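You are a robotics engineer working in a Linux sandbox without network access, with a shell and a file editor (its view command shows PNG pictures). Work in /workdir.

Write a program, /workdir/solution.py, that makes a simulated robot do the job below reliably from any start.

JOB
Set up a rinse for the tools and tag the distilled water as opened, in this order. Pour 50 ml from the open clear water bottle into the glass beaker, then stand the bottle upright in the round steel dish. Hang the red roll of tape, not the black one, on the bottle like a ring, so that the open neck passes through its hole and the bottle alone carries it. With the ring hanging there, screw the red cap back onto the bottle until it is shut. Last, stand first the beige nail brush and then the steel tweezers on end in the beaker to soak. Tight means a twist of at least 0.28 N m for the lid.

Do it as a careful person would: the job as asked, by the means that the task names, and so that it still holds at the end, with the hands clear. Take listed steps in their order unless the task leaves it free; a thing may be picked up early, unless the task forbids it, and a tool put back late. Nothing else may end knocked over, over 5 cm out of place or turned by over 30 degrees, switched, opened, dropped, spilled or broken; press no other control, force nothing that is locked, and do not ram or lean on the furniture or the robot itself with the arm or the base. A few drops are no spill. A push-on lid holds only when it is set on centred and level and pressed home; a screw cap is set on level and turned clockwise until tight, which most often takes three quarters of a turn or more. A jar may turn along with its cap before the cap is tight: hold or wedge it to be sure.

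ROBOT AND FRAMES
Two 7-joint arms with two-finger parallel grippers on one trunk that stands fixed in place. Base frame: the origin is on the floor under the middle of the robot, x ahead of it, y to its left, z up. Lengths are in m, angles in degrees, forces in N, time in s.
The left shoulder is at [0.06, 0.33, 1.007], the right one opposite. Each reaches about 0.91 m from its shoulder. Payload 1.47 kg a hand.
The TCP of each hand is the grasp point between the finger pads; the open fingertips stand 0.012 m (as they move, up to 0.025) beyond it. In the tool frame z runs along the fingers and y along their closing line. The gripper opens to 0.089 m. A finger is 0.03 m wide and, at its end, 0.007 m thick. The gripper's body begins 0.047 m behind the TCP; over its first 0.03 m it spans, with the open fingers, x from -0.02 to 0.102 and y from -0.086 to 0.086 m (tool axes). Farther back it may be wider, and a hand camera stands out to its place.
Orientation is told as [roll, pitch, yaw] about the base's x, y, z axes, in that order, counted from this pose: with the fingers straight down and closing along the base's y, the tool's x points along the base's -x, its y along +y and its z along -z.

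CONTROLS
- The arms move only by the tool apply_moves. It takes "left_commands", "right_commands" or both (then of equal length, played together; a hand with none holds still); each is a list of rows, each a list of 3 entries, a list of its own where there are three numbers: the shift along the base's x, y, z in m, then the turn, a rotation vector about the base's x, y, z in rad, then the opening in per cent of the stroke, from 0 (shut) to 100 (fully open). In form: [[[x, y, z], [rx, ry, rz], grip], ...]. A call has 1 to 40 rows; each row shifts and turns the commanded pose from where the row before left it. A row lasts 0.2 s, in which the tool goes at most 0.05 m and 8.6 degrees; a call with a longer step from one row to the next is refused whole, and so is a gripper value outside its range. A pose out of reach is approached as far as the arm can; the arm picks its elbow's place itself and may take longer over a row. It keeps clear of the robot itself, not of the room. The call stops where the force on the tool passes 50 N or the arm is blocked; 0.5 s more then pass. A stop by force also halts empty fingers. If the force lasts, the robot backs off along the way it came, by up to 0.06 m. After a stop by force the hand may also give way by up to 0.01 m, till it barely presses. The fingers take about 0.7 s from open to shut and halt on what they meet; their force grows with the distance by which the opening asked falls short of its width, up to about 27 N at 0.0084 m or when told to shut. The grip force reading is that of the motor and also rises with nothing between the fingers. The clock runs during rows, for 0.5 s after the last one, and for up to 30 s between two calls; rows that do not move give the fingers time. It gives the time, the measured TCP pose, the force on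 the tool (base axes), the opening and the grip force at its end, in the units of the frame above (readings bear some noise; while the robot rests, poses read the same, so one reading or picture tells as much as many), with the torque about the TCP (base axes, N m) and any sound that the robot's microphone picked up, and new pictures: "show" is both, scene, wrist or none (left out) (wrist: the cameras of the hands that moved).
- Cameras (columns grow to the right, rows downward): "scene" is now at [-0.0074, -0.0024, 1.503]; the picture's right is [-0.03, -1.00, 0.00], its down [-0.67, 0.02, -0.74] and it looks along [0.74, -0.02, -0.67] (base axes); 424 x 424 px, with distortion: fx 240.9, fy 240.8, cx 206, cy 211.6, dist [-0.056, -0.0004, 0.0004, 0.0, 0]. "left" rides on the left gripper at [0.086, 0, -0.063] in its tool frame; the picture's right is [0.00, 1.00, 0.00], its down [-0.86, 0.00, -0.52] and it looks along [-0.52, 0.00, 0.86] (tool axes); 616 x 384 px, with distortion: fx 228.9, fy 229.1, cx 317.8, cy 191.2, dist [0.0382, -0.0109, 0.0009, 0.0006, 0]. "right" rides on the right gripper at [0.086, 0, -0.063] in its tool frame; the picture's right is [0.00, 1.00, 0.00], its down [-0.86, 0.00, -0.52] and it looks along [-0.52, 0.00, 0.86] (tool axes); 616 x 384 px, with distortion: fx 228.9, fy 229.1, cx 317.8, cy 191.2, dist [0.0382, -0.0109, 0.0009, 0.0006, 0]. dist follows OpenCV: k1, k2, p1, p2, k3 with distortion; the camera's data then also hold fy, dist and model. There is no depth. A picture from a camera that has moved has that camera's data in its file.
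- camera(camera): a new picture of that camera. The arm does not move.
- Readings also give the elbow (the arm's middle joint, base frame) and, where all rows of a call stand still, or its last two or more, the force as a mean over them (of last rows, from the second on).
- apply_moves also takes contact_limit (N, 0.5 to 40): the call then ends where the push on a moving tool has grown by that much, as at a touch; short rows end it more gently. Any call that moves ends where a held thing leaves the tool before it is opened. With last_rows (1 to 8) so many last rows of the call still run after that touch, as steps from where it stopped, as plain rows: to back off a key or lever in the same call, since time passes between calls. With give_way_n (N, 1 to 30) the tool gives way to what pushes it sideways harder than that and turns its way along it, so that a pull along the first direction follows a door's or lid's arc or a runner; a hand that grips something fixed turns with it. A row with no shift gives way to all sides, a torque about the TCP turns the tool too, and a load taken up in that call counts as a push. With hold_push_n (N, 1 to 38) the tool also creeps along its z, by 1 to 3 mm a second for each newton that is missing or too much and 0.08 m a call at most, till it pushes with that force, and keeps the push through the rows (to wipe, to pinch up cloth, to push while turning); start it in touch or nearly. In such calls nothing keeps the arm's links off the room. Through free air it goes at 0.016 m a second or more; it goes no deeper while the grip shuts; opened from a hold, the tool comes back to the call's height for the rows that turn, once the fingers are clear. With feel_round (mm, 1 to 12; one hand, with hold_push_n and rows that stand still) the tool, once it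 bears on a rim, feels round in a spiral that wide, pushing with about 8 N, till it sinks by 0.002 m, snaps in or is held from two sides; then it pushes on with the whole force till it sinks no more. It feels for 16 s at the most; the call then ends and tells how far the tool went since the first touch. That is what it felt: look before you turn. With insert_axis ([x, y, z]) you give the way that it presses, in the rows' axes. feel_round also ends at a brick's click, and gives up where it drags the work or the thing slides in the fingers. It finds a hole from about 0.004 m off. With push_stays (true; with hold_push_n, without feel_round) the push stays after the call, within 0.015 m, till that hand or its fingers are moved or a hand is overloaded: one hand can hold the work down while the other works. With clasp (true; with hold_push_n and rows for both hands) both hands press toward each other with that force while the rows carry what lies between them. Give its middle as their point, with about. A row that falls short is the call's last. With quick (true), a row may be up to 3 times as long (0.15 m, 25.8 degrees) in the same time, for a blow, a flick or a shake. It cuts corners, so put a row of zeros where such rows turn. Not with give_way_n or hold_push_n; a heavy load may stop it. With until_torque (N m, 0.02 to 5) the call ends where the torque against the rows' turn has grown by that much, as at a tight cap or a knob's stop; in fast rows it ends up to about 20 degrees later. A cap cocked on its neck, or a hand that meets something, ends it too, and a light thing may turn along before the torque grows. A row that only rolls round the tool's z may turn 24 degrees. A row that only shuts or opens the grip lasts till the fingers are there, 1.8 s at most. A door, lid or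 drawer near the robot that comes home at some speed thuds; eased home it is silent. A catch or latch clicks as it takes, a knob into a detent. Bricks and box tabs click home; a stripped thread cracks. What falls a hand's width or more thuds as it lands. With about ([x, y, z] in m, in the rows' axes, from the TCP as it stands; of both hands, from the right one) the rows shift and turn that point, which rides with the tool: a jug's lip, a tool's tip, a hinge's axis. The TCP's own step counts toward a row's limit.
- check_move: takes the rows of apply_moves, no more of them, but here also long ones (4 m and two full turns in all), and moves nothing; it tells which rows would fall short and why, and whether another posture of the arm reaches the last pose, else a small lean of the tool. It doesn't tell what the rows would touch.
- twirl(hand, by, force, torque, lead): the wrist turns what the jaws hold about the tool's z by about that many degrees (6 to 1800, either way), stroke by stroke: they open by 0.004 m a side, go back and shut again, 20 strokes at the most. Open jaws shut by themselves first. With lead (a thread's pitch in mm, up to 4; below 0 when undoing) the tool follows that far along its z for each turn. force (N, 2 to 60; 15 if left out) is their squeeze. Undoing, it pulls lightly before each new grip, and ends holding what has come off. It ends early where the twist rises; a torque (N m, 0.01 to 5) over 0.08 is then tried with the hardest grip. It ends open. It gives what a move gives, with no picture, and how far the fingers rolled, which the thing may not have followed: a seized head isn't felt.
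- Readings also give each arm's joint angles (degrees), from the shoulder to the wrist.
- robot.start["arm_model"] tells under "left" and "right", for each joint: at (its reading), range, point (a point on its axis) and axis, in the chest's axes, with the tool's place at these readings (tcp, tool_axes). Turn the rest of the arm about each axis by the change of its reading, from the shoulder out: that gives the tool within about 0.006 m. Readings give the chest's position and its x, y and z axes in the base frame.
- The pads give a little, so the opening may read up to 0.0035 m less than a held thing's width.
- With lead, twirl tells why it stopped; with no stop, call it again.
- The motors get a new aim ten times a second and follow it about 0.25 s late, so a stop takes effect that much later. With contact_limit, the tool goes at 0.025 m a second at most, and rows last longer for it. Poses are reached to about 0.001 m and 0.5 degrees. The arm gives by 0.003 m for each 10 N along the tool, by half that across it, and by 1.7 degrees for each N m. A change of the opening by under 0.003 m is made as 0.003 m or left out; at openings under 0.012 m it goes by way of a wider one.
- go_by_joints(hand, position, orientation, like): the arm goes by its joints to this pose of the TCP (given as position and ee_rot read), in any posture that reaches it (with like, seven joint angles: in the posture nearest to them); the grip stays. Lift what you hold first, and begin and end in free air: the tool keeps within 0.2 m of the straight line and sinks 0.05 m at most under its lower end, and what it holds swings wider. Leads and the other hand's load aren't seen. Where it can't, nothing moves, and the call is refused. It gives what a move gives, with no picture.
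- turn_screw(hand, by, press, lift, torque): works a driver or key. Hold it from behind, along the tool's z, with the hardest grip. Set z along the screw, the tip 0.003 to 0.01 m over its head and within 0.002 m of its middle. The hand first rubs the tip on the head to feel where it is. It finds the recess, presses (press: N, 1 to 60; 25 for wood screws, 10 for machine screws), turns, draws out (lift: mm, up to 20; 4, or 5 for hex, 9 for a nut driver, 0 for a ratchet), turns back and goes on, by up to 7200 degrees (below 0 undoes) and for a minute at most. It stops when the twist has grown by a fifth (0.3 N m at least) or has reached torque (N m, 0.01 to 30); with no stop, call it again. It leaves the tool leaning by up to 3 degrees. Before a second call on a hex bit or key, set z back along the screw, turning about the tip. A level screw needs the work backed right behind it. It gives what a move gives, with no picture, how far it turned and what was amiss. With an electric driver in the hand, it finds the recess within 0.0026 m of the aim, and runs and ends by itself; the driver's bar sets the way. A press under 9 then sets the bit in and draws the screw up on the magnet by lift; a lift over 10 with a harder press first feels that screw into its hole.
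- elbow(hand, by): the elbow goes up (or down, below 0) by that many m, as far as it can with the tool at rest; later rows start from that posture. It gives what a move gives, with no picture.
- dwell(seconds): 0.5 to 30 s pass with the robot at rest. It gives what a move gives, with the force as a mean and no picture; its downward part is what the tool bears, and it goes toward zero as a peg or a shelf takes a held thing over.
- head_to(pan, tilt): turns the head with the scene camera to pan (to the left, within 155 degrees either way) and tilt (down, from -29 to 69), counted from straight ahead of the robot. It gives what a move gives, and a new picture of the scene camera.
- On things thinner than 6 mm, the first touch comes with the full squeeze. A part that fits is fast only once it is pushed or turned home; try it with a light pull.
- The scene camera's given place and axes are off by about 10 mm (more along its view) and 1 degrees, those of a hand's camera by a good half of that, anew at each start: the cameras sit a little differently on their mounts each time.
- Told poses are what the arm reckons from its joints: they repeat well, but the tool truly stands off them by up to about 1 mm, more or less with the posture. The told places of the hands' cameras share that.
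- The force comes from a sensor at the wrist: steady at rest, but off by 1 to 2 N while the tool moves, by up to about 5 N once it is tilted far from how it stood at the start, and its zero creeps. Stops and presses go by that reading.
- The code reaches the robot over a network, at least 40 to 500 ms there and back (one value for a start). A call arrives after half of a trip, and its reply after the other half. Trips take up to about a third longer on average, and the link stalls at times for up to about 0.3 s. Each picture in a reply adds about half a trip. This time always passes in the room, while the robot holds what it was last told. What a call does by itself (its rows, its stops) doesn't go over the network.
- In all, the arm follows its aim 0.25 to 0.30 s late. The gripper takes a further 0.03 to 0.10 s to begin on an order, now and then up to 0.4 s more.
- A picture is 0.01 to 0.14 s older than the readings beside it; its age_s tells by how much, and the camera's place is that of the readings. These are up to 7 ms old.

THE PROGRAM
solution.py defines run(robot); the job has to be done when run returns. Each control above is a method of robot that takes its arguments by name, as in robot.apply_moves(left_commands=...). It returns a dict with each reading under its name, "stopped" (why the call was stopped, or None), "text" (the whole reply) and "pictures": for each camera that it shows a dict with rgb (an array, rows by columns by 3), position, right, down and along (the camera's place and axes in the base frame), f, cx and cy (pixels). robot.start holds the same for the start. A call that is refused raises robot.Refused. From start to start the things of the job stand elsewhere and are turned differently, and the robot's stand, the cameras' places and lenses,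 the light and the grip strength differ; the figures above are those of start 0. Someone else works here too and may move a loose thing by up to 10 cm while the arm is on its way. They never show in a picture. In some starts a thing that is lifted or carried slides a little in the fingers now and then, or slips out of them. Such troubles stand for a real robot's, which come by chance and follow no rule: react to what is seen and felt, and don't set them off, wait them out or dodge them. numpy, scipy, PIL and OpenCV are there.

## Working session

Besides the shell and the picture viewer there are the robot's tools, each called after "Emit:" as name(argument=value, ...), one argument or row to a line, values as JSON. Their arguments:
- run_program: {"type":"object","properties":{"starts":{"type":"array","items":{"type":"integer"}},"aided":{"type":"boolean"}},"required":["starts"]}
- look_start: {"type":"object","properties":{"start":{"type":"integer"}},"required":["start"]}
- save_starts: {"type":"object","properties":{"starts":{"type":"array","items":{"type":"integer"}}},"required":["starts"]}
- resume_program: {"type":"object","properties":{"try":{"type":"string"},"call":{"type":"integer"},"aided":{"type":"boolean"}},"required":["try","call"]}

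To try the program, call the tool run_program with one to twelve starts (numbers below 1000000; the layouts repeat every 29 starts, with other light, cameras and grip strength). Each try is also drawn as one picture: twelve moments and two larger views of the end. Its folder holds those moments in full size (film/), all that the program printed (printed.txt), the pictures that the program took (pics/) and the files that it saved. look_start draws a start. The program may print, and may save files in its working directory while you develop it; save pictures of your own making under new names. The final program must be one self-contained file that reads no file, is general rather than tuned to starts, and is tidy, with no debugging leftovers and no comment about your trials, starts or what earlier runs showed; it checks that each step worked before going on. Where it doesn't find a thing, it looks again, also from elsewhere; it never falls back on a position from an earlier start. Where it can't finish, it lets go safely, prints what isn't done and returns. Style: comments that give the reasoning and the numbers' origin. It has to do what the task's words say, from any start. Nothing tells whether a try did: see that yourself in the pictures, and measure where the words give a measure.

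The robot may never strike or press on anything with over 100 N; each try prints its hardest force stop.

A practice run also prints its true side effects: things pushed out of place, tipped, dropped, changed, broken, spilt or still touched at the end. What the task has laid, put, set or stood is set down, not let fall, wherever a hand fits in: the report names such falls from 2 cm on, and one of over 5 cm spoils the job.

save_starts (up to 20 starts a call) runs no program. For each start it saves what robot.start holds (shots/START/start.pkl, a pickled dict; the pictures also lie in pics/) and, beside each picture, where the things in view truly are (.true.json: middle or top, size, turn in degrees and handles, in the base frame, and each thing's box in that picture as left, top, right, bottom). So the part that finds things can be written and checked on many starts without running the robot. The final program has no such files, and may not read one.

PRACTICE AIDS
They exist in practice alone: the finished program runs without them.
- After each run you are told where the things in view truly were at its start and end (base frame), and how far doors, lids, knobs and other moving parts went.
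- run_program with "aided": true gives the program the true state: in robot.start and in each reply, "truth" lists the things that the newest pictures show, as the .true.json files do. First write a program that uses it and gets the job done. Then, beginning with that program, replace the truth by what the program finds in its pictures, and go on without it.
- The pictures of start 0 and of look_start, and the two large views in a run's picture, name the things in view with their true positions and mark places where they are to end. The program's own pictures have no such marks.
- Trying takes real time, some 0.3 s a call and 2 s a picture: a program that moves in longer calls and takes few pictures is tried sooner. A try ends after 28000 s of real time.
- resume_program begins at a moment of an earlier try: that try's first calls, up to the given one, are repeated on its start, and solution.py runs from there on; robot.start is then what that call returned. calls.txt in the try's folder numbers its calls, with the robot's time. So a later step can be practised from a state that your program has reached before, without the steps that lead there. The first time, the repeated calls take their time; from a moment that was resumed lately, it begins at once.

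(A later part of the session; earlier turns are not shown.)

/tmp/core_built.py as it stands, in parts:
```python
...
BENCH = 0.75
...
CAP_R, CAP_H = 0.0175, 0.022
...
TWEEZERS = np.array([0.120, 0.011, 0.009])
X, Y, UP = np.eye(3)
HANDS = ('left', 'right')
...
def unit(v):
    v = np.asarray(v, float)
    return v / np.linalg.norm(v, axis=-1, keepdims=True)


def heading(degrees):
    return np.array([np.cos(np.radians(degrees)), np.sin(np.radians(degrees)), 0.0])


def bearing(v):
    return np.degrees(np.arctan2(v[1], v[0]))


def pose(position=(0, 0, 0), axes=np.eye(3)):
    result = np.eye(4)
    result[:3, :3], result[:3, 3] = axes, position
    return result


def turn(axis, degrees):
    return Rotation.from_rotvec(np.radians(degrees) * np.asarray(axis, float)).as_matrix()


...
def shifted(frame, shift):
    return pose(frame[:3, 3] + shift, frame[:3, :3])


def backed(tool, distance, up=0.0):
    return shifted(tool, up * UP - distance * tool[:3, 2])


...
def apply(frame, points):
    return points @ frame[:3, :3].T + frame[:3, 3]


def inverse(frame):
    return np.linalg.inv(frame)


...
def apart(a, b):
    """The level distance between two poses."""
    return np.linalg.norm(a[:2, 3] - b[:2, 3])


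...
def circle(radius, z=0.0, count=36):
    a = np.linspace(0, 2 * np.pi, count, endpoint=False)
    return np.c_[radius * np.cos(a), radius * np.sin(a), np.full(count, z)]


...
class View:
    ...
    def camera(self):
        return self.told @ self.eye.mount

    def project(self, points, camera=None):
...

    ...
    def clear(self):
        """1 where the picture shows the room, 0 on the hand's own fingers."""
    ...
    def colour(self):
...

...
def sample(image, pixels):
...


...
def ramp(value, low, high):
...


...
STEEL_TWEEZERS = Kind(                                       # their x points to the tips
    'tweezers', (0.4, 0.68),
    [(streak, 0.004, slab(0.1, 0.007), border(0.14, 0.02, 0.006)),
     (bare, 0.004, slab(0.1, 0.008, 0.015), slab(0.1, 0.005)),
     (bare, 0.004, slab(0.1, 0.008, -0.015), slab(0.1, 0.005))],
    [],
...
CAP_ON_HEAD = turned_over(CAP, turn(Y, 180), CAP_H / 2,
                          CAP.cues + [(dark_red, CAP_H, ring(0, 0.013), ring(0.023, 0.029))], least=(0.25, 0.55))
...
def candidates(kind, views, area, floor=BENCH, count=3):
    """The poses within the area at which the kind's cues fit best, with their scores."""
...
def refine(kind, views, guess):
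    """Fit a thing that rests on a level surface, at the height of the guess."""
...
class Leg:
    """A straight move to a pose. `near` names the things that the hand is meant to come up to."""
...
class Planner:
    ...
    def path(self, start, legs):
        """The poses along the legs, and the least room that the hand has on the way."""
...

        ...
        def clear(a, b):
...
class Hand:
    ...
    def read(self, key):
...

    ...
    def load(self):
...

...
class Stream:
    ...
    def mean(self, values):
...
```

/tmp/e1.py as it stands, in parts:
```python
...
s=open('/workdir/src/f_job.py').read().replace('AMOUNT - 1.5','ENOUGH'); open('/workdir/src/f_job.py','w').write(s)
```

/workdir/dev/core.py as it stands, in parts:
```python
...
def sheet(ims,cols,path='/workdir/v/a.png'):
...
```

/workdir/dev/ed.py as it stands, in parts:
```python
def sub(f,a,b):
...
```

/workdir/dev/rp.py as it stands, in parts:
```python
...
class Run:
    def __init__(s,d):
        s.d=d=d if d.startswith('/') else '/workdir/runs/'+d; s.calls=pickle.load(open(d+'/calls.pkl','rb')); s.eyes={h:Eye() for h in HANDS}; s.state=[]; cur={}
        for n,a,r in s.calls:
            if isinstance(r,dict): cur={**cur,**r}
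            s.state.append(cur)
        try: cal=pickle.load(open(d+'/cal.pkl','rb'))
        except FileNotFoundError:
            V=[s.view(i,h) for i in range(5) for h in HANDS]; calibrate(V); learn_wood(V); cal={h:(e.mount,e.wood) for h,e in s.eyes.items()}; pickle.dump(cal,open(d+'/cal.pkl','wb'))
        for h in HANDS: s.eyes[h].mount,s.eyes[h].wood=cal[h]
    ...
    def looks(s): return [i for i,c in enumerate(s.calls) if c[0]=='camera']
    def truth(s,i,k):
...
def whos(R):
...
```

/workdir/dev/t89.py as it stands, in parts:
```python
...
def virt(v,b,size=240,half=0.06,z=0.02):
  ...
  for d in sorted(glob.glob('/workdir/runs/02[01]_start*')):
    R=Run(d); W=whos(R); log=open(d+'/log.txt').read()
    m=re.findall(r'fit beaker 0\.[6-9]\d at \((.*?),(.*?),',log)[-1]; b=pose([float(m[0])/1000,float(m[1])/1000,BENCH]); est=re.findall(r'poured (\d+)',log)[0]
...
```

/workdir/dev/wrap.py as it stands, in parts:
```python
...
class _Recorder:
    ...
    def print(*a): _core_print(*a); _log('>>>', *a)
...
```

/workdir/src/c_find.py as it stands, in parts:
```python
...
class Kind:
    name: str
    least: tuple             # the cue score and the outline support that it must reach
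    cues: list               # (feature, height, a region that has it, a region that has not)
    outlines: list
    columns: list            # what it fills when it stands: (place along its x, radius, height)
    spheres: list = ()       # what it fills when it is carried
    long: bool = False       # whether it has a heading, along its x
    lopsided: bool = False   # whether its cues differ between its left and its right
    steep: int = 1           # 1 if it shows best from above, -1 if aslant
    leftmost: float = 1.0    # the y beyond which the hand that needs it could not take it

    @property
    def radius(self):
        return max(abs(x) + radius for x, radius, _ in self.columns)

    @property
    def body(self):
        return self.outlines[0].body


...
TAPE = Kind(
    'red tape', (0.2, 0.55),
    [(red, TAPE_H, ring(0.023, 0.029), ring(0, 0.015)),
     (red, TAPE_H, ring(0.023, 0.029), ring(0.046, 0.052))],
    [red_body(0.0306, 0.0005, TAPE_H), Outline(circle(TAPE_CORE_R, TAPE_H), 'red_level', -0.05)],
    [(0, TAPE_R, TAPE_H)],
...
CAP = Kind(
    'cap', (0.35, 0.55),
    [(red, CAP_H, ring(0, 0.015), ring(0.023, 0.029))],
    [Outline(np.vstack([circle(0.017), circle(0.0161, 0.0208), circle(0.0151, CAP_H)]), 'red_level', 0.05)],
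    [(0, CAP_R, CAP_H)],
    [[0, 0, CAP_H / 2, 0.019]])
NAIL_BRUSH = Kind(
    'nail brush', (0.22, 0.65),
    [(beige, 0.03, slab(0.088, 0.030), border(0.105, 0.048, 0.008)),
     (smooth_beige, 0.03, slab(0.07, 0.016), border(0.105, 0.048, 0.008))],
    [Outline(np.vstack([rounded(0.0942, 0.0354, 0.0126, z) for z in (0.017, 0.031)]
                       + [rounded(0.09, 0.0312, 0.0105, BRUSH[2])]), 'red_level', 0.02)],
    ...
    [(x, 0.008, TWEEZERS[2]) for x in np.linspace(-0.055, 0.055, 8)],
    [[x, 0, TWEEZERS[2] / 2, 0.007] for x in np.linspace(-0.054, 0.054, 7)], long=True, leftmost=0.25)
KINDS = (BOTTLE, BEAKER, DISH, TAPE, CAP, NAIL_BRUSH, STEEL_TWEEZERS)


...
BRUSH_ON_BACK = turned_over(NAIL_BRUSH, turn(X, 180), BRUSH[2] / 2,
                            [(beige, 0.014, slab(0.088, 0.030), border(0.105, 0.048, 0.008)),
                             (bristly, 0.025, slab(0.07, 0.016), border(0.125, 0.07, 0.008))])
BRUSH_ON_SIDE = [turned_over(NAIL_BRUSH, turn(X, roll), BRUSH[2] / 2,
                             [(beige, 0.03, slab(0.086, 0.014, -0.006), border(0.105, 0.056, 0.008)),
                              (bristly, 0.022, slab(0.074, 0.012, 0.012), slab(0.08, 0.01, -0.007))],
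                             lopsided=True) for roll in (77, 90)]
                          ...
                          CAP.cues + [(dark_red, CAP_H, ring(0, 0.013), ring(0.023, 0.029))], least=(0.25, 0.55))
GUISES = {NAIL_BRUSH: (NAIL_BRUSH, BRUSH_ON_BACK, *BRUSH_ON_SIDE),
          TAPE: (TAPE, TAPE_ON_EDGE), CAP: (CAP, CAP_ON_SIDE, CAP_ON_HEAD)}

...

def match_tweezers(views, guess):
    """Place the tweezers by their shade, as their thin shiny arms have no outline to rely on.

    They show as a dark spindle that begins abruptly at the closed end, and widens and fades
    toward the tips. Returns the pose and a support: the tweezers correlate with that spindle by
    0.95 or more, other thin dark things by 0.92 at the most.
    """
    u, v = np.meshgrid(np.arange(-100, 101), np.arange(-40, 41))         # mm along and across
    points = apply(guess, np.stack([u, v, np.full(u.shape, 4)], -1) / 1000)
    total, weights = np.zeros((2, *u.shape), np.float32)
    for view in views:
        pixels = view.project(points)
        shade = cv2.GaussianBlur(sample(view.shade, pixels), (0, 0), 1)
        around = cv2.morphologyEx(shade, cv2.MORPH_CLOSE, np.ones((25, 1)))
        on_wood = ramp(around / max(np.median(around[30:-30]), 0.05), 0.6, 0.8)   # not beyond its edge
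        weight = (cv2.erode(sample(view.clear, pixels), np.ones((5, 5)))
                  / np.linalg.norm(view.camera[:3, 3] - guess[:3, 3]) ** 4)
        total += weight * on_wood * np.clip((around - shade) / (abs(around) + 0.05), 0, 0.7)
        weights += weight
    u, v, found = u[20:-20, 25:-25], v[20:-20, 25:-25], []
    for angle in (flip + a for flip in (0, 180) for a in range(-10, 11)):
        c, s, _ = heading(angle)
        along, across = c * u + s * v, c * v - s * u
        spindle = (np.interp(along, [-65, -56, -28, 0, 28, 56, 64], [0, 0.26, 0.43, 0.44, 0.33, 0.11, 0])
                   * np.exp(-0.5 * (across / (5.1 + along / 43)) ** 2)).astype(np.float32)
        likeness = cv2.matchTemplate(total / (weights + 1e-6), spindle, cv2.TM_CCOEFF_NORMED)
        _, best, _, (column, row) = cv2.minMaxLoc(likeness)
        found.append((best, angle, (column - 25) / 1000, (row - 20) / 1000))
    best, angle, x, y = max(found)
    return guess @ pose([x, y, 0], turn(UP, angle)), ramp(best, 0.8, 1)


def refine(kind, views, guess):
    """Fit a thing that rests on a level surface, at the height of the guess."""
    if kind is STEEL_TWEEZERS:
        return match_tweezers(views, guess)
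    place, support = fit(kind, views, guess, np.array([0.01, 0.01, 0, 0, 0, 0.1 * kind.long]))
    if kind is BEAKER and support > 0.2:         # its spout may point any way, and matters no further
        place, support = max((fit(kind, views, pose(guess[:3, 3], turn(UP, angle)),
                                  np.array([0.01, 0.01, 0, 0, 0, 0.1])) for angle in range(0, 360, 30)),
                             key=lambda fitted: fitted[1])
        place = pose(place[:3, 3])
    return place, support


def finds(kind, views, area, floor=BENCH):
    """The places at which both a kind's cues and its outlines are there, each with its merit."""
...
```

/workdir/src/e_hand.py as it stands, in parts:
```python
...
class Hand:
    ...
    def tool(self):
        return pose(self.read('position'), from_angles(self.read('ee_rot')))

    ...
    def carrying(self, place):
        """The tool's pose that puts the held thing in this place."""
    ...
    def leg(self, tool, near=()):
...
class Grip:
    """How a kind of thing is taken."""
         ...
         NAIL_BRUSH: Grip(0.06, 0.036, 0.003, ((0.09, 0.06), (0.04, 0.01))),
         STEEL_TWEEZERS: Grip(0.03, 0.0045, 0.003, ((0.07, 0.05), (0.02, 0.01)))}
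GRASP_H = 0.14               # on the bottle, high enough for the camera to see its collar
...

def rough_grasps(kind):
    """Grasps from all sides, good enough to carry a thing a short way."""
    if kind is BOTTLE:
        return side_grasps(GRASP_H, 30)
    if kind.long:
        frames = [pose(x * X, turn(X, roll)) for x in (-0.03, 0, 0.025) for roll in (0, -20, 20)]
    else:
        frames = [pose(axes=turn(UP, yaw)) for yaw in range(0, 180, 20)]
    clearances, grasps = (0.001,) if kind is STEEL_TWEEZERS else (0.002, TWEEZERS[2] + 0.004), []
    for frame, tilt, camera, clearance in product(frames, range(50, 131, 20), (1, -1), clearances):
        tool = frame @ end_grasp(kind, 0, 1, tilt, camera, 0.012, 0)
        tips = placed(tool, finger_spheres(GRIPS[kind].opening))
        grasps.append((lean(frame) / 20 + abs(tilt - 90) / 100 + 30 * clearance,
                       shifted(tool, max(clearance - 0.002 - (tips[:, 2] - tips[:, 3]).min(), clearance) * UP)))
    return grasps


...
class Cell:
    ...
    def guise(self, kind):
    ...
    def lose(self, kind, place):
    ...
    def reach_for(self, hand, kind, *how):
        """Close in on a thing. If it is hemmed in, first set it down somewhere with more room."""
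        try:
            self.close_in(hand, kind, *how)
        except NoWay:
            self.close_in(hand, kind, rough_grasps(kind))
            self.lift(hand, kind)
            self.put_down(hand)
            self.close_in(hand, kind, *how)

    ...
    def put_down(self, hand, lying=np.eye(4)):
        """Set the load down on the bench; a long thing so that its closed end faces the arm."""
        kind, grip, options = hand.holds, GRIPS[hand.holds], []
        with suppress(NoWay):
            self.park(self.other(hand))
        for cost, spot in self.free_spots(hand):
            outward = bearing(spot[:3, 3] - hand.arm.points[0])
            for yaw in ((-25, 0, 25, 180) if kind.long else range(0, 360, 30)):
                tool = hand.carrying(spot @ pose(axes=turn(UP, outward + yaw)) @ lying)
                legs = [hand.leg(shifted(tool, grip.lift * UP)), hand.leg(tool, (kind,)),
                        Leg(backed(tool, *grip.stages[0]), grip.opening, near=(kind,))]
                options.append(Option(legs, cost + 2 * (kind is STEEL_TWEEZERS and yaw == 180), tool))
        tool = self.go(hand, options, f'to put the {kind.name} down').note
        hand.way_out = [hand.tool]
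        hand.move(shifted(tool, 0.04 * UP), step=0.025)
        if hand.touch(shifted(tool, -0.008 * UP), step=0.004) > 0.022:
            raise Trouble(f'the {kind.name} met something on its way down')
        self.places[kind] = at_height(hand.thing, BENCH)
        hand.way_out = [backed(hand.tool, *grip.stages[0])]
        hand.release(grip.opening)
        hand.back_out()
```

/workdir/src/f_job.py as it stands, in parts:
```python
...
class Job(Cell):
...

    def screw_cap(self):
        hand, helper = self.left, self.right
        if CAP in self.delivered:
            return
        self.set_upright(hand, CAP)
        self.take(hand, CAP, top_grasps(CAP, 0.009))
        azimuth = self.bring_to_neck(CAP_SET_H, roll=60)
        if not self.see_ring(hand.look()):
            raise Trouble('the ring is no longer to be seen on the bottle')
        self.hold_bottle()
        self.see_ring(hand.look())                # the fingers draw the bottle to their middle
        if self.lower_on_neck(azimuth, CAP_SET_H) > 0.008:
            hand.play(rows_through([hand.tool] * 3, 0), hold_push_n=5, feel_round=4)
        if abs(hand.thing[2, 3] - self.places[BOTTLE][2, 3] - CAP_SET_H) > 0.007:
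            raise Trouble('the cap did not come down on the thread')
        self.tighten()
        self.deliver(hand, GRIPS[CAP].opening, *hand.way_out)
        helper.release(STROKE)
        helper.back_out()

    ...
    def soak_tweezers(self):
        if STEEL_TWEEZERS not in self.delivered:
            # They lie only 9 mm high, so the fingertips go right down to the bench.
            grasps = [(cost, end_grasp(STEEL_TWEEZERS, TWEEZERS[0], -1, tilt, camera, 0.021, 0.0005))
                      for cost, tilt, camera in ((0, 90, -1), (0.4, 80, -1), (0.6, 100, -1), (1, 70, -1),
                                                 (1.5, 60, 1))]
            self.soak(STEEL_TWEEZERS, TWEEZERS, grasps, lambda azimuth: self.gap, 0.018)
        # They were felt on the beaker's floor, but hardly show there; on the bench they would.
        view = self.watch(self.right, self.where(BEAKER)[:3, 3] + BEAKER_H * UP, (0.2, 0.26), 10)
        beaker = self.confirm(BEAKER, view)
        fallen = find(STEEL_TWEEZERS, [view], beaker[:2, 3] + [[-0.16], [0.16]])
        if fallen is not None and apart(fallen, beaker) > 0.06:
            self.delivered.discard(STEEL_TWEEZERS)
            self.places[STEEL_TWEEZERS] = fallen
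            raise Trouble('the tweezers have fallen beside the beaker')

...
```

```bash
cd /workdir/dev && cat > /tmp/e3.py <<'E'
from ed import *
sub('e_hand.py','''                tool = hand.carrying(spot @ pose(axes=turn(UP, outward + yaw)) @ lying)
                legs = [hand.leg(shifted(tool, grip.lift * UP)), hand.leg(tool, (kind,)),
                        Leg(backed(tool, *grip.stages[0]), grip.opening, near=(kind,))]
''','''                tool, again = (hand.carrying(spot @ pose(axes=turn(UP, outward + yaw)) @ how)
                               for how in (lying, np.eye(4)))
                legs = [hand.leg(shifted(tool, grip.lift * UP)), hand.leg(tool, (kind,))]
                legs += [Leg(backed(p, *grip.stages[0]), grip.opening, near=(kind,)) for p in (tool, again)]
''')
sub('e_hand.py','def rough_grasps(kind):','def rough_grasps(kind, guise):')
sub('e_hand.py','''for yaw in range(0, 180, 20)]''','''for yaw in range(0, 180, 180 if guise.long else 20)]''')
sub('e_hand.py','rough_grasps(kind))','rough_grasps(kind, self.guise(kind)))')
E
PYTHONPATH=. python3 /tmp/e3.py; cat > t113.py <<'E'
# darkness maps of the tweezers, flat and on edge, in their true frame
from rp import *
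def dark(views,guess):
    u, v = np.meshgrid(np.arange(-100, 101), np.arange(-40, 41))
    points = apply(guess, np.stack([u, v, np.full(u.shape, 4)], -1) / 1000)
    total, weights = np.zeros((2, *u.shape), np.float32)
    for view in views:
        pixels = view.project(points)
        shade = cv2.GaussianBlur(sample(view.shade, pixels), (0, 0), 1)
        around = cv2.morphologyEx(shade, cv2.MORPH_CLOSE, np.ones((25, 1)))
        on_wood = ramp(around / max(np.median(around[30:-30]), 0.05), 0.6, 0.8)
        weight = (cv2.erode(sample(view.clear, pixels), np.ones((5, 5))) / np.linalg.norm(view.camera[:3, 3] - guess[:3, 3]) ** 4)
        total += weight * on_wood * np.clip((around - shade) / (abs(around) + 0.05), 0, 0.7); weights += weight
    return total/(weights+1e-6),(weights[30:50,40:160]>0).mean()
if __name__=='__main__':
  S=[]
  for d in sorted(glob.glob('/workdir/runs/0*')):
    if not os.path.exists(d+'/calls.pkl') or not(d.split('/')[-1][:3] in ('009','010','011','012','017','026')): continue
    try: R=Run(d)
    except Exception as e: print(d,e); continue
    if not R.calls[1][2].get('truth'): continue
    for i in R.looks():
        if R.calls[i][1]['camera']!='right': continue
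        try: t=R.truth(i,STEEL_TWEEZERS)
        except KeyError: continue
        if not t or t['centre'][2]>.757: continue
        try: v=R.view(i)
        except AssertionError: break
        p=pose([*t['centre'][:2],BENCH],turn(UP,t['yaw'])); c=v.camera[:3,3]-p[:3,3]
        if np.linalg.norm(c)>.45 or unit(c)[2]<.68: continue
        m,seen=dark([v],p)
        if seen>.8: S.append((d[-12:],i,t['tilt'],np.linalg.norm(c),np.degrees(np.arcsin(unit(c)[2])),m))
  pickle.dump(S,open('tw.pkl','wb')); print(len(S),sum(s[2]==90 for s in S))
  F=np.mean([s[5] for s in S if s[2]==90 and s[4]>60 and '219' not in s[0]],0); E=np.mean([s[5] for s in S if s[2]!=90 and s[4]>60],0)
  for M in (F,E):
    print([(u,round(float(M[28:53,100+u].max()),2),round(float(M[28:53,100+u].sum()/M[28:53,100+u].max()/2.5),1)) for u in (-64,-61,-58,-50,-40,-28,-10,0,14,28,42,56,62)])
  sheet([cv2.resize(np.dstack([np.clip(M*500,0,255).astype(np.uint8)]*3),None,fx=3,fy=3) for M in (F,E)],2)
E
python3 t113.py
```

```text
87 14
[(-64, 0.03, 5.1), (-61, 0.12, 4.0), (-58, 0.23, 4.2), (-50, 0.26, 5.0), (-40, 0.27, 5.6), (-28, 0.28, 6.1), (-10, 0.32, 6.2), (0, 0.34, 6.2), (14, 0.36, 5.6), (28, 0.36, 5.0), (42, 0.33, 4.6), (56, 0.21, 4.4), (62, 0.07, 5.6)]
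[(-64, 0.06, 4.4), (-61, 0.13, 3.9), (-58, 0.24, 3.7), (-50, 0.38, 4.1), (-40, 0.43, 4.5), (-28, 0.49, 4.6), (-10, 0.5, 5.0), (0, 0.49, 5.1), (14, 0.43, 5.5), (28, 0.32, 6.0), (42, 0.21, 6.2), (56, 0.1, 6.4), (62, 0.02, 6.3)]
```

```bash
cd /workdir/dev && cat > t114.py <<'E'
from core import *
S=pickle.load(open('tw.pkl','rb'))
u,v=np.meshgrid(np.arange(-100,101),np.arange(-40,41)); u,v=u[20:-20,25:-25],v[20:-20,25:-25]
def score(m,T):
    out=[]
    for flip in (0,180):
        b=[]
        for a in range(-4,5):
            c,s,_=heading(flip+a); al,ac=c*u+s*v,c*v-s*u
            sp=(np.interp(al,T[0],T[1])*np.exp(-.5*(ac/np.interp(al,T[0],T[2]))**2)).astype(np.float32)
            b.append(cv2.matchTemplate(m,sp,cv2.TM_CCOEFF_NORMED).max())
        out.append(max(b))
    return out
U=[-65,-56,-28,0,28,56,64]
E=(U,[0,.26,.43,.44,.33,.11,0],[5.1+x/43 for x in U])
F=([-64,-58,-28,0,28,56,64],[0,.25,.29,.34,.36,.21,0],[4.2,4.5,6,6.1,4.9,3.6,3.6])
for n,i,t,d,el,m in S:
    e,f=score(m,E),score(m,F)
    if t==90 or max(f)>e[0]-.015 : print(n,i,t,f'{d:.2f} {el:.0f}',np.round(e,3).tolist(),np.round(f,3).tolist(),'EeFf'[np.argmax(e+f)])
E
python3 t114.py | sed -E 's/(\.[0-9]{3})[0-9]+/\1/g'
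```

```text
010_start109 50 0 0.32 45 [0.796, 0.788] [0.792, 0.794] E
010_start109 64 0 0.32 46 [0.828, 0.823] [0.828, 0.829] f
010_start109 78 0 0.32 46 [0.822, 0.813] [0.819, 0.820] E
011_start205 206 0 0.24 64 [0.982, 0.966] [0.970, 0.970] E
011_start205 208 0 0.17 50 [0.957, 0.939] [0.944, 0.939] E
011_start205 212 0 0.34 87 [0.989, 0.966] [0.967, 0.975] E
011_start205 215 0 0.25 58 [0.980, 0.959] [0.967, 0.964] E
011_start205 219 0 0.34 85 [0.987, 0.968] [0.966, 0.973] E
011_start207 175 0 0.32 46 [0.952, 0.927] [0.948, 0.954] f
011_start207 182 0 0.30 44 [0.869, 0.862] [0.839, 0.856] E
011_start208 30 0 0.32 45 [0.824, 0.791] [0.825, 0.847] f
012_start203 147 0 0.32 57 [0.986, 0.957] [0.959, 0.972] E
012_start203 149 0 0.24 49 [0.966, 0.930] [0.936, 0.952] E
012_start203 169 0 0.26 57 [0.985, 0.967] [0.972, 0.977] E
012_start204 294 0 0.31 55 [0.944, 0.927] [0.930, 0.933] E
012_start204 303 0 0.35 72 [0.986, 0.963] [0.966, 0.972] E
012_start205 168 0 0.25 57 [0.985, 0.964] [0.970, 0.971] E
017_start217 48 0 0.21 45 [0.926, 0.907] [0.936, 0.935] F
017_start218 21 0 0.42 54 [0.936, 0.921] [0.935, 0.934] E
017_start218 42 0 0.37 66 [0.963, 0.944] [0.948, 0.953] E
017_start218 48 0 0.20 47 [0.899, 0.869] [0.902, 0.911] f
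017_start219 9 0 0.32 49 [0.958, 0.931] [0.947, 0.955] E
017_start219 27 90 0.35 79 [0.837, 0.850] [0.888, 0.856] F
017_start219 34 90 0.20 46 [0.805, 0.773] [0.754, 0.765] E
026_start305 22 90 0.37 68 [0.964, 0.972] [0.981, 0.973] F
026_start305 25 90 0.21 84 [0.954, 0.973] [0.980, 0.966] F
026_start305 28 90 0.26 45 [0.970, 0.949] [0.964, 0.966] E
026_start305 31 90 0.37 70 [0.919, 0.924] [0.958, 0.948] F
026_start305 34 90 0.21 84 [0.953, 0.972] [0.981, 0.966] F
026_start305 37 90 0.26 44 [0.962, 0.949] [0.972, 0.968] F
026_start306 22 90 0.38 68 [0.966, 0.976] [0.981, 0.972] F
026_start306 25 90 0.22 83 [0.913, 0.939] [0.947, 0.921] F
026_start306 28 90 0.26 45 [0.972, 0.944] [0.949, 0.954] E
026_start306 31 90 0.36 78 [0.901, 0.911] [0.941, 0.926] F
026_start306 34 90 0.21 83 [0.935, 0.961] [0.972, 0.953] F
026_start306 37 90 0.26 45 [0.944, 0.935] [0.953, 0.944] F
026_start307 25 0 0.20 83 [0.981, 0.953] [0.954, 0.966] E
026_start307 28 0 0.25 45 [0.962, 0.935] [0.945, 0.958] E
026_start307 34 0 0.20 83 [0.982, 0.949] [0.955, 0.968] E
026_start307 37 0 0.25 45 [0.963, 0.935] [0.947, 0.959] E
```

```bash
cd /workdir/dev && cat > t115.py <<'E'
exec(open('t114.py').read().split('for n,i,t')[0])
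Fl=[s for s in S if s[2]==90 and '219' not in s[0]]; Ed=[s for s in S if s[2]!=90 and s[4]>49 and s[3]<.37][::2]
eF=[score(s[5],E) for s in Fl]; eE=[score(s[5],E) for s in Ed]
for A,W in (([0,.25,.29,.34,.36,.21,0],[4.2,4.5,6,6.1,4.9,3.6,3.6]),([0,.28,.3,.34,.35,.2,0],[4.5,4.5,5.8,5.8,4.2,2.5,2.5]),([0,.25,.28,.33,.36,.25,0],[5,5,6,6,4.4,3,3]),([0,.25,.28,.33,.36,.25,0],[4.5,4.5,5.5,5.5,4.2,3,3]),([0,.27,.28,.32,.34,.24,0],[4.2,4.2,5.4,5.4,4,2.8,2.8])):
  for U0 in ([-64,-58,-28,0,28,56,64],[-63,-59,-28,0,28,56,63]):
    F=(U0,A,W); f=[score(s[5],F) for s in Fl]; g=[score(s[5],F) for s in Ed]
    mf=[max(a[0],b[0])-max(a[1],b[1]) for a,b in zip(eF,f)]; me=[max(a[0],b[0])-max(a[1],b[1]) for a,b in zip(eE,g)]
    print(U0[0],A,W,'flat',(1000*np.sort(mf)[:5]).round(),'level',round(float(np.mean([x[0] for x in f])),3),'edge',(1000*np.sort(me)[:4]).round())
E
python3 t115.py
```

```text
-64 [0, 0.25, 0.29, 0.34, 0.36, 0.21, 0] [4.2, 4.5, 6, 6.1, 4.9, 3.6, 3.6] flat [4. 4. 4. 6. 6.] level 0.965 edge [12. 15. 15. 16.]
-63 [0, 0.25, 0.29, 0.34, 0.36, 0.21, 0] [4.2, 4.5, 6, 6.1, 4.9, 3.6, 3.6] flat [3. 4. 5. 5. 7.] level 0.965 edge [13. 16. 16. 16.]
-64 [0, 0.28, 0.3, 0.34, 0.35, 0.2, 0] [4.5, 4.5, 5.8, 5.8, 4.2, 2.5, 2.5] flat [-3.  3.  3.  6.  6.] level 0.962 edge [10. 14. 16. 17.]
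-63 [0, 0.28, 0.3, 0.34, 0.35, 0.2, 0] [4.5, 4.5, 5.8, 5.8, 4.2, 2.5, 2.5] flat [-4.  2.  2.  5.  5.] level 0.961 edge [10. 15. 16. 17.]
-64 [0, 0.25, 0.28, 0.33, 0.36, 0.25, 0] [5, 5, 6, 6, 4.4, 3, 3] flat [3. 3. 4. 7. 8.] level 0.963 edge [13. 17. 17. 18.]
-63 [0, 0.25, 0.28, 0.33, 0.36, 0.25, 0] [5, 5, 6, 6, 4.4, 3, 3] flat [2. 3. 3. 6. 8.] level 0.962 edge [13. 17. 17. 19.]
-64 [0, 0.25, 0.28, 0.33, 0.36, 0.25, 0] [4.5, 4.5, 5.5, 5.5, 4.2, 3, 3] flat [1. 3. 7. 8. 8.] level 0.964 edge [12. 15. 16. 16.]
-63 [0, 0.25, 0.28, 0.33, 0.36, 0.25, 0] [4.5, 4.5, 5.5, 5.5, 4.2, 3, 3] flat [0. 3. 6. 8. 9.] level 0.964 edge [12. 15. 16. 16.]
-64 [0, 0.27, 0.28, 0.32, 0.34, 0.24, 0] [4.2, 4.2, 5.4, 5.4, 4, 2.8, 2.8] flat [-7.  6.  6.  6.  8.] level 0.963 edge [17. 17. 17. 20.]
-63 [0, 0.27, 0.28, 0.32, 0.34, 0.24, 0] [4.2, 4.2, 5.4, 5.4, 4, 2.8, 2.8] flat [-8.  5.  5.  6.  8.] level 0.962 edge [17. 17. 17. 20.]
```

```bash
cd /workdir/dev && cat > /tmp/e4.py <<'E'
from ed import *
sub('c_find.py','''    long: bool = False       # whether''','''    shades: list = ()        # for want of outlines: how dark and how wide it may show along its x
    long: bool = False       # whether''')
sub('c_find.py','''    [[x, 0, TWEEZERS[2] / 2, 0.007] for x in np.linspace(-0.054, 0.054, 7)], long=True, leftmost=0.25)
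''','''    [[x, 0, TWEEZERS[2] / 2, 0.007] for x in np.linspace(-0.054, 0.054, 7)],
    [([0.26, 0.43, 0.44, 0.33, 0.11], [3.8, 4.4, 5.1, 5.8, 6.4])], long=True, leftmost=0.25)
''')
sub('c_find.py','''GUISES = {NAIL_BRUSH: (NAIL_BRUSH, BRUSH_ON_BACK, *BRUSH_ON_SIDE),
          TAPE''','''FALLEN_TWEEZERS = replace(STEEL_TWEEZERS, shades=STEEL_TWEEZERS.shades         # on edge, or else flat
                          + [([0.26, 0.29, 0.34, 0.36, 0.21], [4.5, 6, 6.1, 4.9, 3.6])])
GUISES = {NAIL_BRUSH: (NAIL_BRUSH, BRUSH_ON_BACK, *BRUSH_ON_SIDE), STEEL_TWEEZERS: (FALLEN_TWEEZERS,),
          TAPE''')
sub('c_find.py','def match_tweezers(views, guess):','def match_tweezers(kind, views, guess):')
sub('c_find.py','''    They show as a dark spindle that begins abruptly at the closed end, and widens and fades
    toward the tips. Returns the pose and a support: the tweezers correlate with that spindle by
    0.95 or more, other thin dark things by 0.92 at the most.
''','''    They show as a dark spindle that begins abruptly at the closed end and fades toward the tips.
    Returns the pose and a support: the tweezers correlate with that spindle by 0.95 or more,
    other thin dark things by 0.92 at the most.
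''')
sub('c_find.py','''    for angle in (flip + a for flip in (0, 180) for a in range(-10, 11)):
''','''    stations = [-56, -28, 0, 28, 56]
    for (darkness, width), angle in product(kind.shades, [*range(-10, 11), *range(170, 191)]):
''')
sub('c_find.py','''        spindle = (np.interp(along, [-65, -56, -28, 0, 28, 56, 64], [0, 0.26, 0.43, 0.44, 0.33, 0.11, 0])
                   * np.exp(-0.5 * (across / (5.1 + along / 43)) ** 2)).astype(np.float32)
''','''        spindle = (np.interp(along, [-65, *stations, 64], [0, *darkness, 0])
                   * np.exp(-0.5 * (across / np.interp(along, stations, width)) ** 2)).astype(np.float32)
''')
sub('c_find.py','''    if kind is STEEL_TWEEZERS:
        return match_tweezers(views, guess)''','''    if kind.shades:
        return match_tweezers(kind, views, guess)''')
sub('e_hand.py','''         STEEL_TWEEZERS: Grip(0.03, 0.0045, 0.003, ((0.07, 0.05), (0.02, 0.01)))}''','''         STEEL_TWEEZERS: Grip(0.03, 0.006, 0.0045, ((0.07, 0.05), (0.02, 0.01)))}   # on edge or flat''')
sub('f_job.py','''            self.places[STEEL_TWEEZERS] = fallen
''','''            self.lose(STEEL_TWEEZERS, fallen)
''')
E
PYTHONPATH=. python3 /tmp/e4.py; cat > t116.py <<'E'
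from rp import *
# all guises on the pictures of toppled things, and on upright ones
def best(kind,v,p):
    o=[]
    for g in GUISES[kind]:
        f=[(m/np.prod(g.least),pl) for m,pl in finds(g,[v],p[:2,3]+[[-.1],[.1]])]
        o.append(max(f,key=lambda x:x[0]) if f else (0,None))
    return o
for d in sys.argv[1:]:
    R=Run(d); W=whos(R)
    for kind in (CAP,TAPE,STEEL_TWEEZERS):
        rows=[]
        for i in R.looks():
            t=R.truth(i,kind)
            if not t or t['centre'][2]>.785 or (kind.long and t['tilt']!=90): continue
            v=R.view(i); p=pose([*t['centre'][:2],BENCH],turn(UP,t['yaw'])); c=v.camera[:3,3]-p[:3,3]; px=v.project(np.array(t['centre']))
            if np.linalg.norm(c)>.5 or np.linalg.norm(c)<.19 or not(20<px[0]<596 and 20<px[1]<364) or v.clear[int(px[1]),int(px[0])]<1: continue
            o=best(kind,v,p); k=int(np.argmax([x[0] for x in o])); want={0:0,90:1,180:2}.get(round(t['tilt']/90)*90)*(not kind.long); pl=o[k][1]
            e='' if pl is None else f' e{1000*apart(pl,p):.0f}'+(f' h{(bearing(pl[:3,0])-t["yaw"]+180)%360-180:.0f}' if GUISES[kind][k].long else '')
            rows.append(f"{i}:t{t['tilt']} el{np.degrees(np.arcsin(unit(c)[2])):.0f} "+'/'.join(f'{x[0]:.1f}' for x in o)+e+(' WRONG' if k!=want and pl is not None else ''))
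        print(d[-3:],kind.name,' | '.join(rows))
E
python3 t116.py 026_start304 026_start305 > /tmp/o1 & python3 t116.py 026_start306 026_start307 >/tmp/o2; wait; cat /tmp/o1 /tmp/o2
```

```text
304 cap 9:t0 el48 0.0/0.0/0.0 | 11:t0 el34 0.0/0.0/0.0 | 15:t0 el38 0.0/0.0/0.0 | 25:t0 el60 3.3/2.2/2.8 e4 | 47:t0 el41 4.5/3.3/0.0 e2 | 62:t90 el76 0.0/4.7/0.0 e3 h90 | 65:t90 el82 0.0/4.7/0.0 e3 h91 | 68:t90 el44 2.9/3.0/0.0 e4 h3 | 71:t90 el82 3.0/4.3/0.0 e3 h90 | 74:t90 el41 2.7/0.0/0.0 e11 WRONG | 89:t180 el76 4.2/2.6/5.6 e3 | 92:t180 el83 2.8/2.2/4.4 e3 | 95:t180 el44 4.9/3.3/6.2 e4 | 98:t180 el81 2.4/1.5/3.0 e3 | 101:t180 el28 2.6/0.0/4.0 e2 | 116:t180 el80 0.0/1.6/2.4 e3 | 119:t180 el56 4.9/2.9/6.8 e3 | 122:t180 el31 3.1/0.0/4.4 e3 | 125:t180 el64 4.2/2.5/5.6 e3 | 128:t180 el67 3.5/2.5/5.0 e3 | 143:t180 el63 3.4/3.0/4.5 e3
304 red tape 62:t0 el49 9.0/0.0 e3 | 65:t0 el44 7.9/0.0 e3 | 71:t0 el60 9.0/0.0 e2 | 89:t0 el49 9.0/0.0 e3 | 92:t0 el44 7.9/0.0 e3 | 98:t0 el59 9.0/0.0 e3 | 101:t0 el43 9.0/0.0 e2 | 116:t90 el78 0.0/6.5 e3 h-90 | 119:t90 el83 0.0/5.1 e3 h-90 | 122:t90 el44 0.0/0.0 | 125:t90 el81 0.0/5.3 e3 h-89 | 128:t90 el58 0.0/8.4 e3 h-90 | 143:t0 el85 7.7/0.0 e2
304 tweezers 
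305 cap 42:t0 el41 4.6/3.5/0.0 e2 | 57:t90 el80 2.5/5.0/0.0 e0 h92 | 60:t90 el82 0.0/4.7/0.0 e1 h90 | 63:t90 el44 0.0/4.9/0.0 e2 h88 | 66:t90 el82 2.2/4.6/0.0 e1 h92 | 69:t90 el41 2.9/2.4/0.0 e9 WRONG | 84:t180 el80 5.1/2.8/7.0 e1 | 87:t180 el83 3.9/0.0/5.5 e1 | 90:t180 el44 4.8/3.7/6.3 e2 | 93:t180 el82 3.4/2.3/4.5 e1 | 135:t180 el41 4.4/0.0/6.4 e1
305 red tape 96:t0 el62 7.9/0.0 e1 | 111:t90 el69 0.0/8.8 e1 h91 | 114:t90 el83 0.0/5.8 e2 h89 | 117:t90 el44 0.0/0.0 | 120:t90 el83 0.0/8.5 e2 h90 | 123:t90 el41 0.0/0.0 | 132:t90 el47 0.0/7.4 e3 h-91 | 135:t90 el88 0.0/9.1 e2 h-90 | 144:t90 el89 0.0/8.3 e1 h90
305 tweezers 22:t90 el68 2.4 e1 h-1 | 25:t90 el84 1.8 e2 h-1 | 28:t90 el45 2.6 e3 h-3 | 31:t90 el70 1.4 e1 h-1 | 34:t90 el84 1.9 e3 h-1 | 37:t90 el44 2.3 e2 h-2
306 cap 22:t0 el66 1.9/1.5/2.1 e1 WRONG | 42:t0 el42 4.6/0.0/0.0 e1 | 57:t90 el77 2.1/4.2/0.0 e1 h93 | 60:t90 el84 0.0/4.1/0.0 e1 h91 | 63:t90 el45 3.7/4.2/3.7 e3 h-0 | 66:t90 el82 2.2/4.0/0.0 e2 h93 | 69:t90 el68 0.0/3.8/0.0 e1 h97 | 84:t90 el68 0.0/3.4/0.0 e1 h98 | 99:t90 el67 0.0/3.3/0.0 e2 h97 | 129:t90 el46 0.0/5.1/0.0 e1 h98 | 138:t90 el55 2.7/5.1/0.0 e1 h95 | 141:t90 el25 2.5/0.0/3.6 e13 WRONG | 143:t90 el15 0.0/3.3/0.0 e8 h88 | 147:t90 el19 0.0/3.3/0.0 e7 h87 | 156:t90 el49 0.0/3.4/0.0 e3 h28
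306 red tape 57:t0 el77 6.2/0.0 e1 | 60:t0 el50 4.2/0.0 e0 | 63:t0 el29 6.0/0.0 e2 | 66:t0 el60 7.0/0.0 e1 | 69:t0 el43 8.0/0.0 e1 | 71:t0 el28 7.5/0.0 e1 | 75:t0 el32 7.4/0.0 e1 | 84:t0 el42 7.5/0.0 e1 | 86:t0 el28 7.4/0.0 e1 | 90:t0 el32 6.9/0.0 e1 | 99:t0 el42 7.6/0.0 e1 | 101:t0 el28 7.6/0.0 e1 | 105:t0 el32 7.3/0.0 e1 | 114:t0 el44 8.9/0.0 e1 | 129:t90 el73 0.0/8.9 e1 h90 | 132:t90 el84 0.0/5.6 e1 h90 | 135:t90 el45 0.0/0.0 | 138:t90 el82 0.0/6.3 e1 h90 | 141:t90 el42 0.0/0.0 | 156:t0 el79 8.2/0.0 e1
306 tweezers 22:t90 el68 2.6 e2 h-2 | 25:t90 el83 1.6 e3 h-1 | 28:t90 el45 2.4 e1 h0 | 31:t90 el78 1.3 e2 h-2 | 34:t90 el83 1.5 e2 h-1 | 37:t90 el45 1.4 e1 h-0 | 42:t90 el26 1.8 e5 h-2
307 cap 42:t0 el43 4.6/0.0/0.0 e2 | 57:t90 el76 0.0/4.6/0.0 e1 h90 | 60:t90 el84 0.0/4.8/0.0 e0 h91 | 63:t90 el45 3.3/3.4/0.0 e0 h8 | 66:t90 el82 3.0/5.0/0.0 e1 h92 | 69:t90 el42 3.0/0.0/0.0 e7 WRONG | 84:t180 el75 4.1/2.4/5.6 e1 | 87:t180 el84 1.6/0.0/3.3 e0 | 90:t180 el45 5.0/2.9/6.3 e2 | 93:t180 el81 5.0/2.9/7.0 e1 | 96:t180 el24 4.3/3.2/6.1 e4 | 98:t180 el13 4.7/0.0/6.4 e10 | 102:t180 el18 4.0/0.0/6.1 e6 | 111:t180 el76 0.0/1.6/2.3 e1 | 114:t180 el51 4.8/0.0/6.7 e1 | 117:t180 el29 4.2/2.6/6.0 e3 | 120:t180 el60 4.8/0.0/6.1 e1 | 138:t180 el54 5.0/0.0/6.5 e1
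307 red tape 57:t0 el50 9.0/0.0 e3 | 60:t0 el45 8.0/0.0 e1 | 66:t0 el60 8.9/0.0 e2 | 69:t0 el38 4.8/0.0 e2 | 84:t0 el47 9.1/0.0 e3 | 87:t0 el41 5.2/0.0 e1 | 93:t0 el57 9.0/0.0 e2 | 96:t0 el45 4.9/0.0 e2 | 111:t90 el78 0.0/5.6 e2 h90 | 114:t90 el84 0.0/7.0 e1 h90 | 117:t90 el45 0.0/0.0 | 120:t90 el81 0.0/5.3 e0 h91 | 123:t90 el57 0.0/0.0 | 138:t0 el82 8.7/0.0 e0
307 tweezers 
```

```bash
cd /workdir/dev && cat > t117.py <<'E'
from t89 import *
# brightness of the cap's top (or inside) against the wood around it, in steep views
S=[]
for d in sorted(glob.glob('/workdir/runs/0*')):
    if not os.path.exists(d+'/calls.pkl') or not os.path.exists(d+'/cal.pkl') and d.split('/')[-1]<'020': continue
    try: R=Run(d); log=open(d+'/log.txt').read()
    except Exception as e: continue
    m=re.findall(r'fit cap (?:0\.[7-9]\d|1.00) at \((.*?),(.*?),',log)
    if not m: continue
    p=pose([float(m[0][0])/1000,float(m[0][1])/1000,BENCH]); W=whos(R)
    end=min([i for i in W if ('screw_cap' in W[i] or 'tip/tip' in W[i]) and 'seize' in W[i]]+[999]); items=[(i,h,p,0) for i in range(1,5) for h in HANDS]+[(i,None,p,0) for i in R.looks() if i<end]
    if '026_' in d: items+=[(i,None,pose([*t['centre'][:2],BENCH]),1) for i in R.looks() for t in [R.truth(i,CAP)] if t and t['tilt']==180]
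    for i,h,p,head in items:
        c=np.array(R.calls[i][2]['pictures'][h or R.calls[i][1]['camera']]['position'])-p[:3,3]
        if unit(c)[2]<.85 or not .18<np.linalg.norm(c)<.55: continue
        try: v=R.view(i,h)
        except AssertionError: break
        px=v.project(apply(p,circle(.03,CAP_H)))
        if apply(inverse(v.camera),p[:3,3])[2]<.1 or sample(v.clear,px).min()<1: continue
        pl,su=refine(CAP,[v],p)
        if su<.7: continue
        r=v.colour[...,0]; a=np.median(sample(r,v.project(apply(pl,np.vstack([circle(x,CAP_H) for x in (.004,.008,.011)]))))); w=np.median(sample(r,v.project(apply(pl,circle(.03,0)))))
        cue=candidates(replace(CAP,cues=CAP_ON_HEAD.cues[1:]),[v],pl[:2,3]+[[-.002],[.002]],count=1)[0][0]
        S.append((head,a/w,cue,d[-3:],i,np.linalg.norm(c),np.degrees(np.arcsin(unit(c)[2])),virt(v,pl,120,.04,.011),a))
pickle.dump(S,open('capdark.pkl','wb'))
U=sorted([s for s in S if not s[0]],key=lambda s:s[1]); H=sorted([s for s in S if s[0]],key=lambda s:-s[1]); print(len(U),len(H),np.percentile([s[1] for s in U],[0,5,25,50]))
out=[]
for s in U[:20]+H[:10]:
    im=s[7]; cv2.putText(im,f'{s[3]} {s[1]:.2f} c{s[2]:.2f}',(1,10),0,.35,(0,0,255)); cv2.putText(im,f'd{s[5]:.2f} el{s[6]:.0f} {s[8]:.2f}',(1,116),0,.35,(0,0,255)); out.append(im)
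sheet(out,10)
E
export OMP_NUM_THREADS=1; time python3 t117.py
```

```text
393 13 [0.9  0.92 0.93 0.94]
real	0m25.610s
user	0m27.588s
sys	0m1.521s
```

View /workdir/v/a.png

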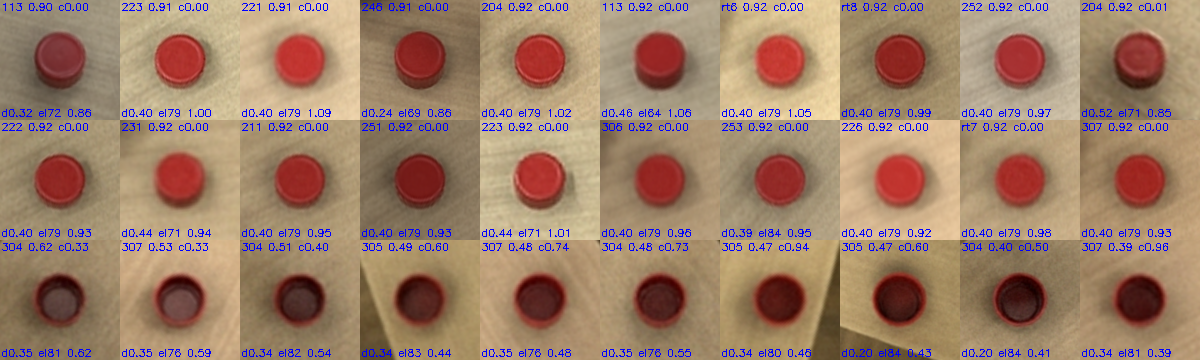

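```bash
cd /workdir; ls; wc -l src/*; ls runs | tail -20; cat build.sh; diff -r src /tmp/src_025 | wc -l
```

```text
build.sh
dev
pics
runs
shots
solution.py
src
start0
tab.py
v
   141 src/a_base.py
   280 src/b_camera.py
   407 src/c_find.py
   353 src/d_arm.py
   595 src/e_hand.py
   531 src/f_job.py
  2307 total
023_start10
023_start11
023_start3
023_start5
023_start6
023_start7
023_start8
023_start9
024_start12
024_start13
024_start14
024_start15
025_start300
025_start301
025_start302
025_start303
026_start304
026_start305
026_start306
026_start307
#!/bin/sh
# ./build.sh dev -> with the logging wrapper; ./build.sh -> the final program
cd /workdir; cat src/*.py > solution.py
[ "$1" = dev ] && cat dev/wrap.py >> solution.py
python3 -c "import ast;ast.parse(open('/workdir/solution.py').read())"; wc -l solution.py
187
```

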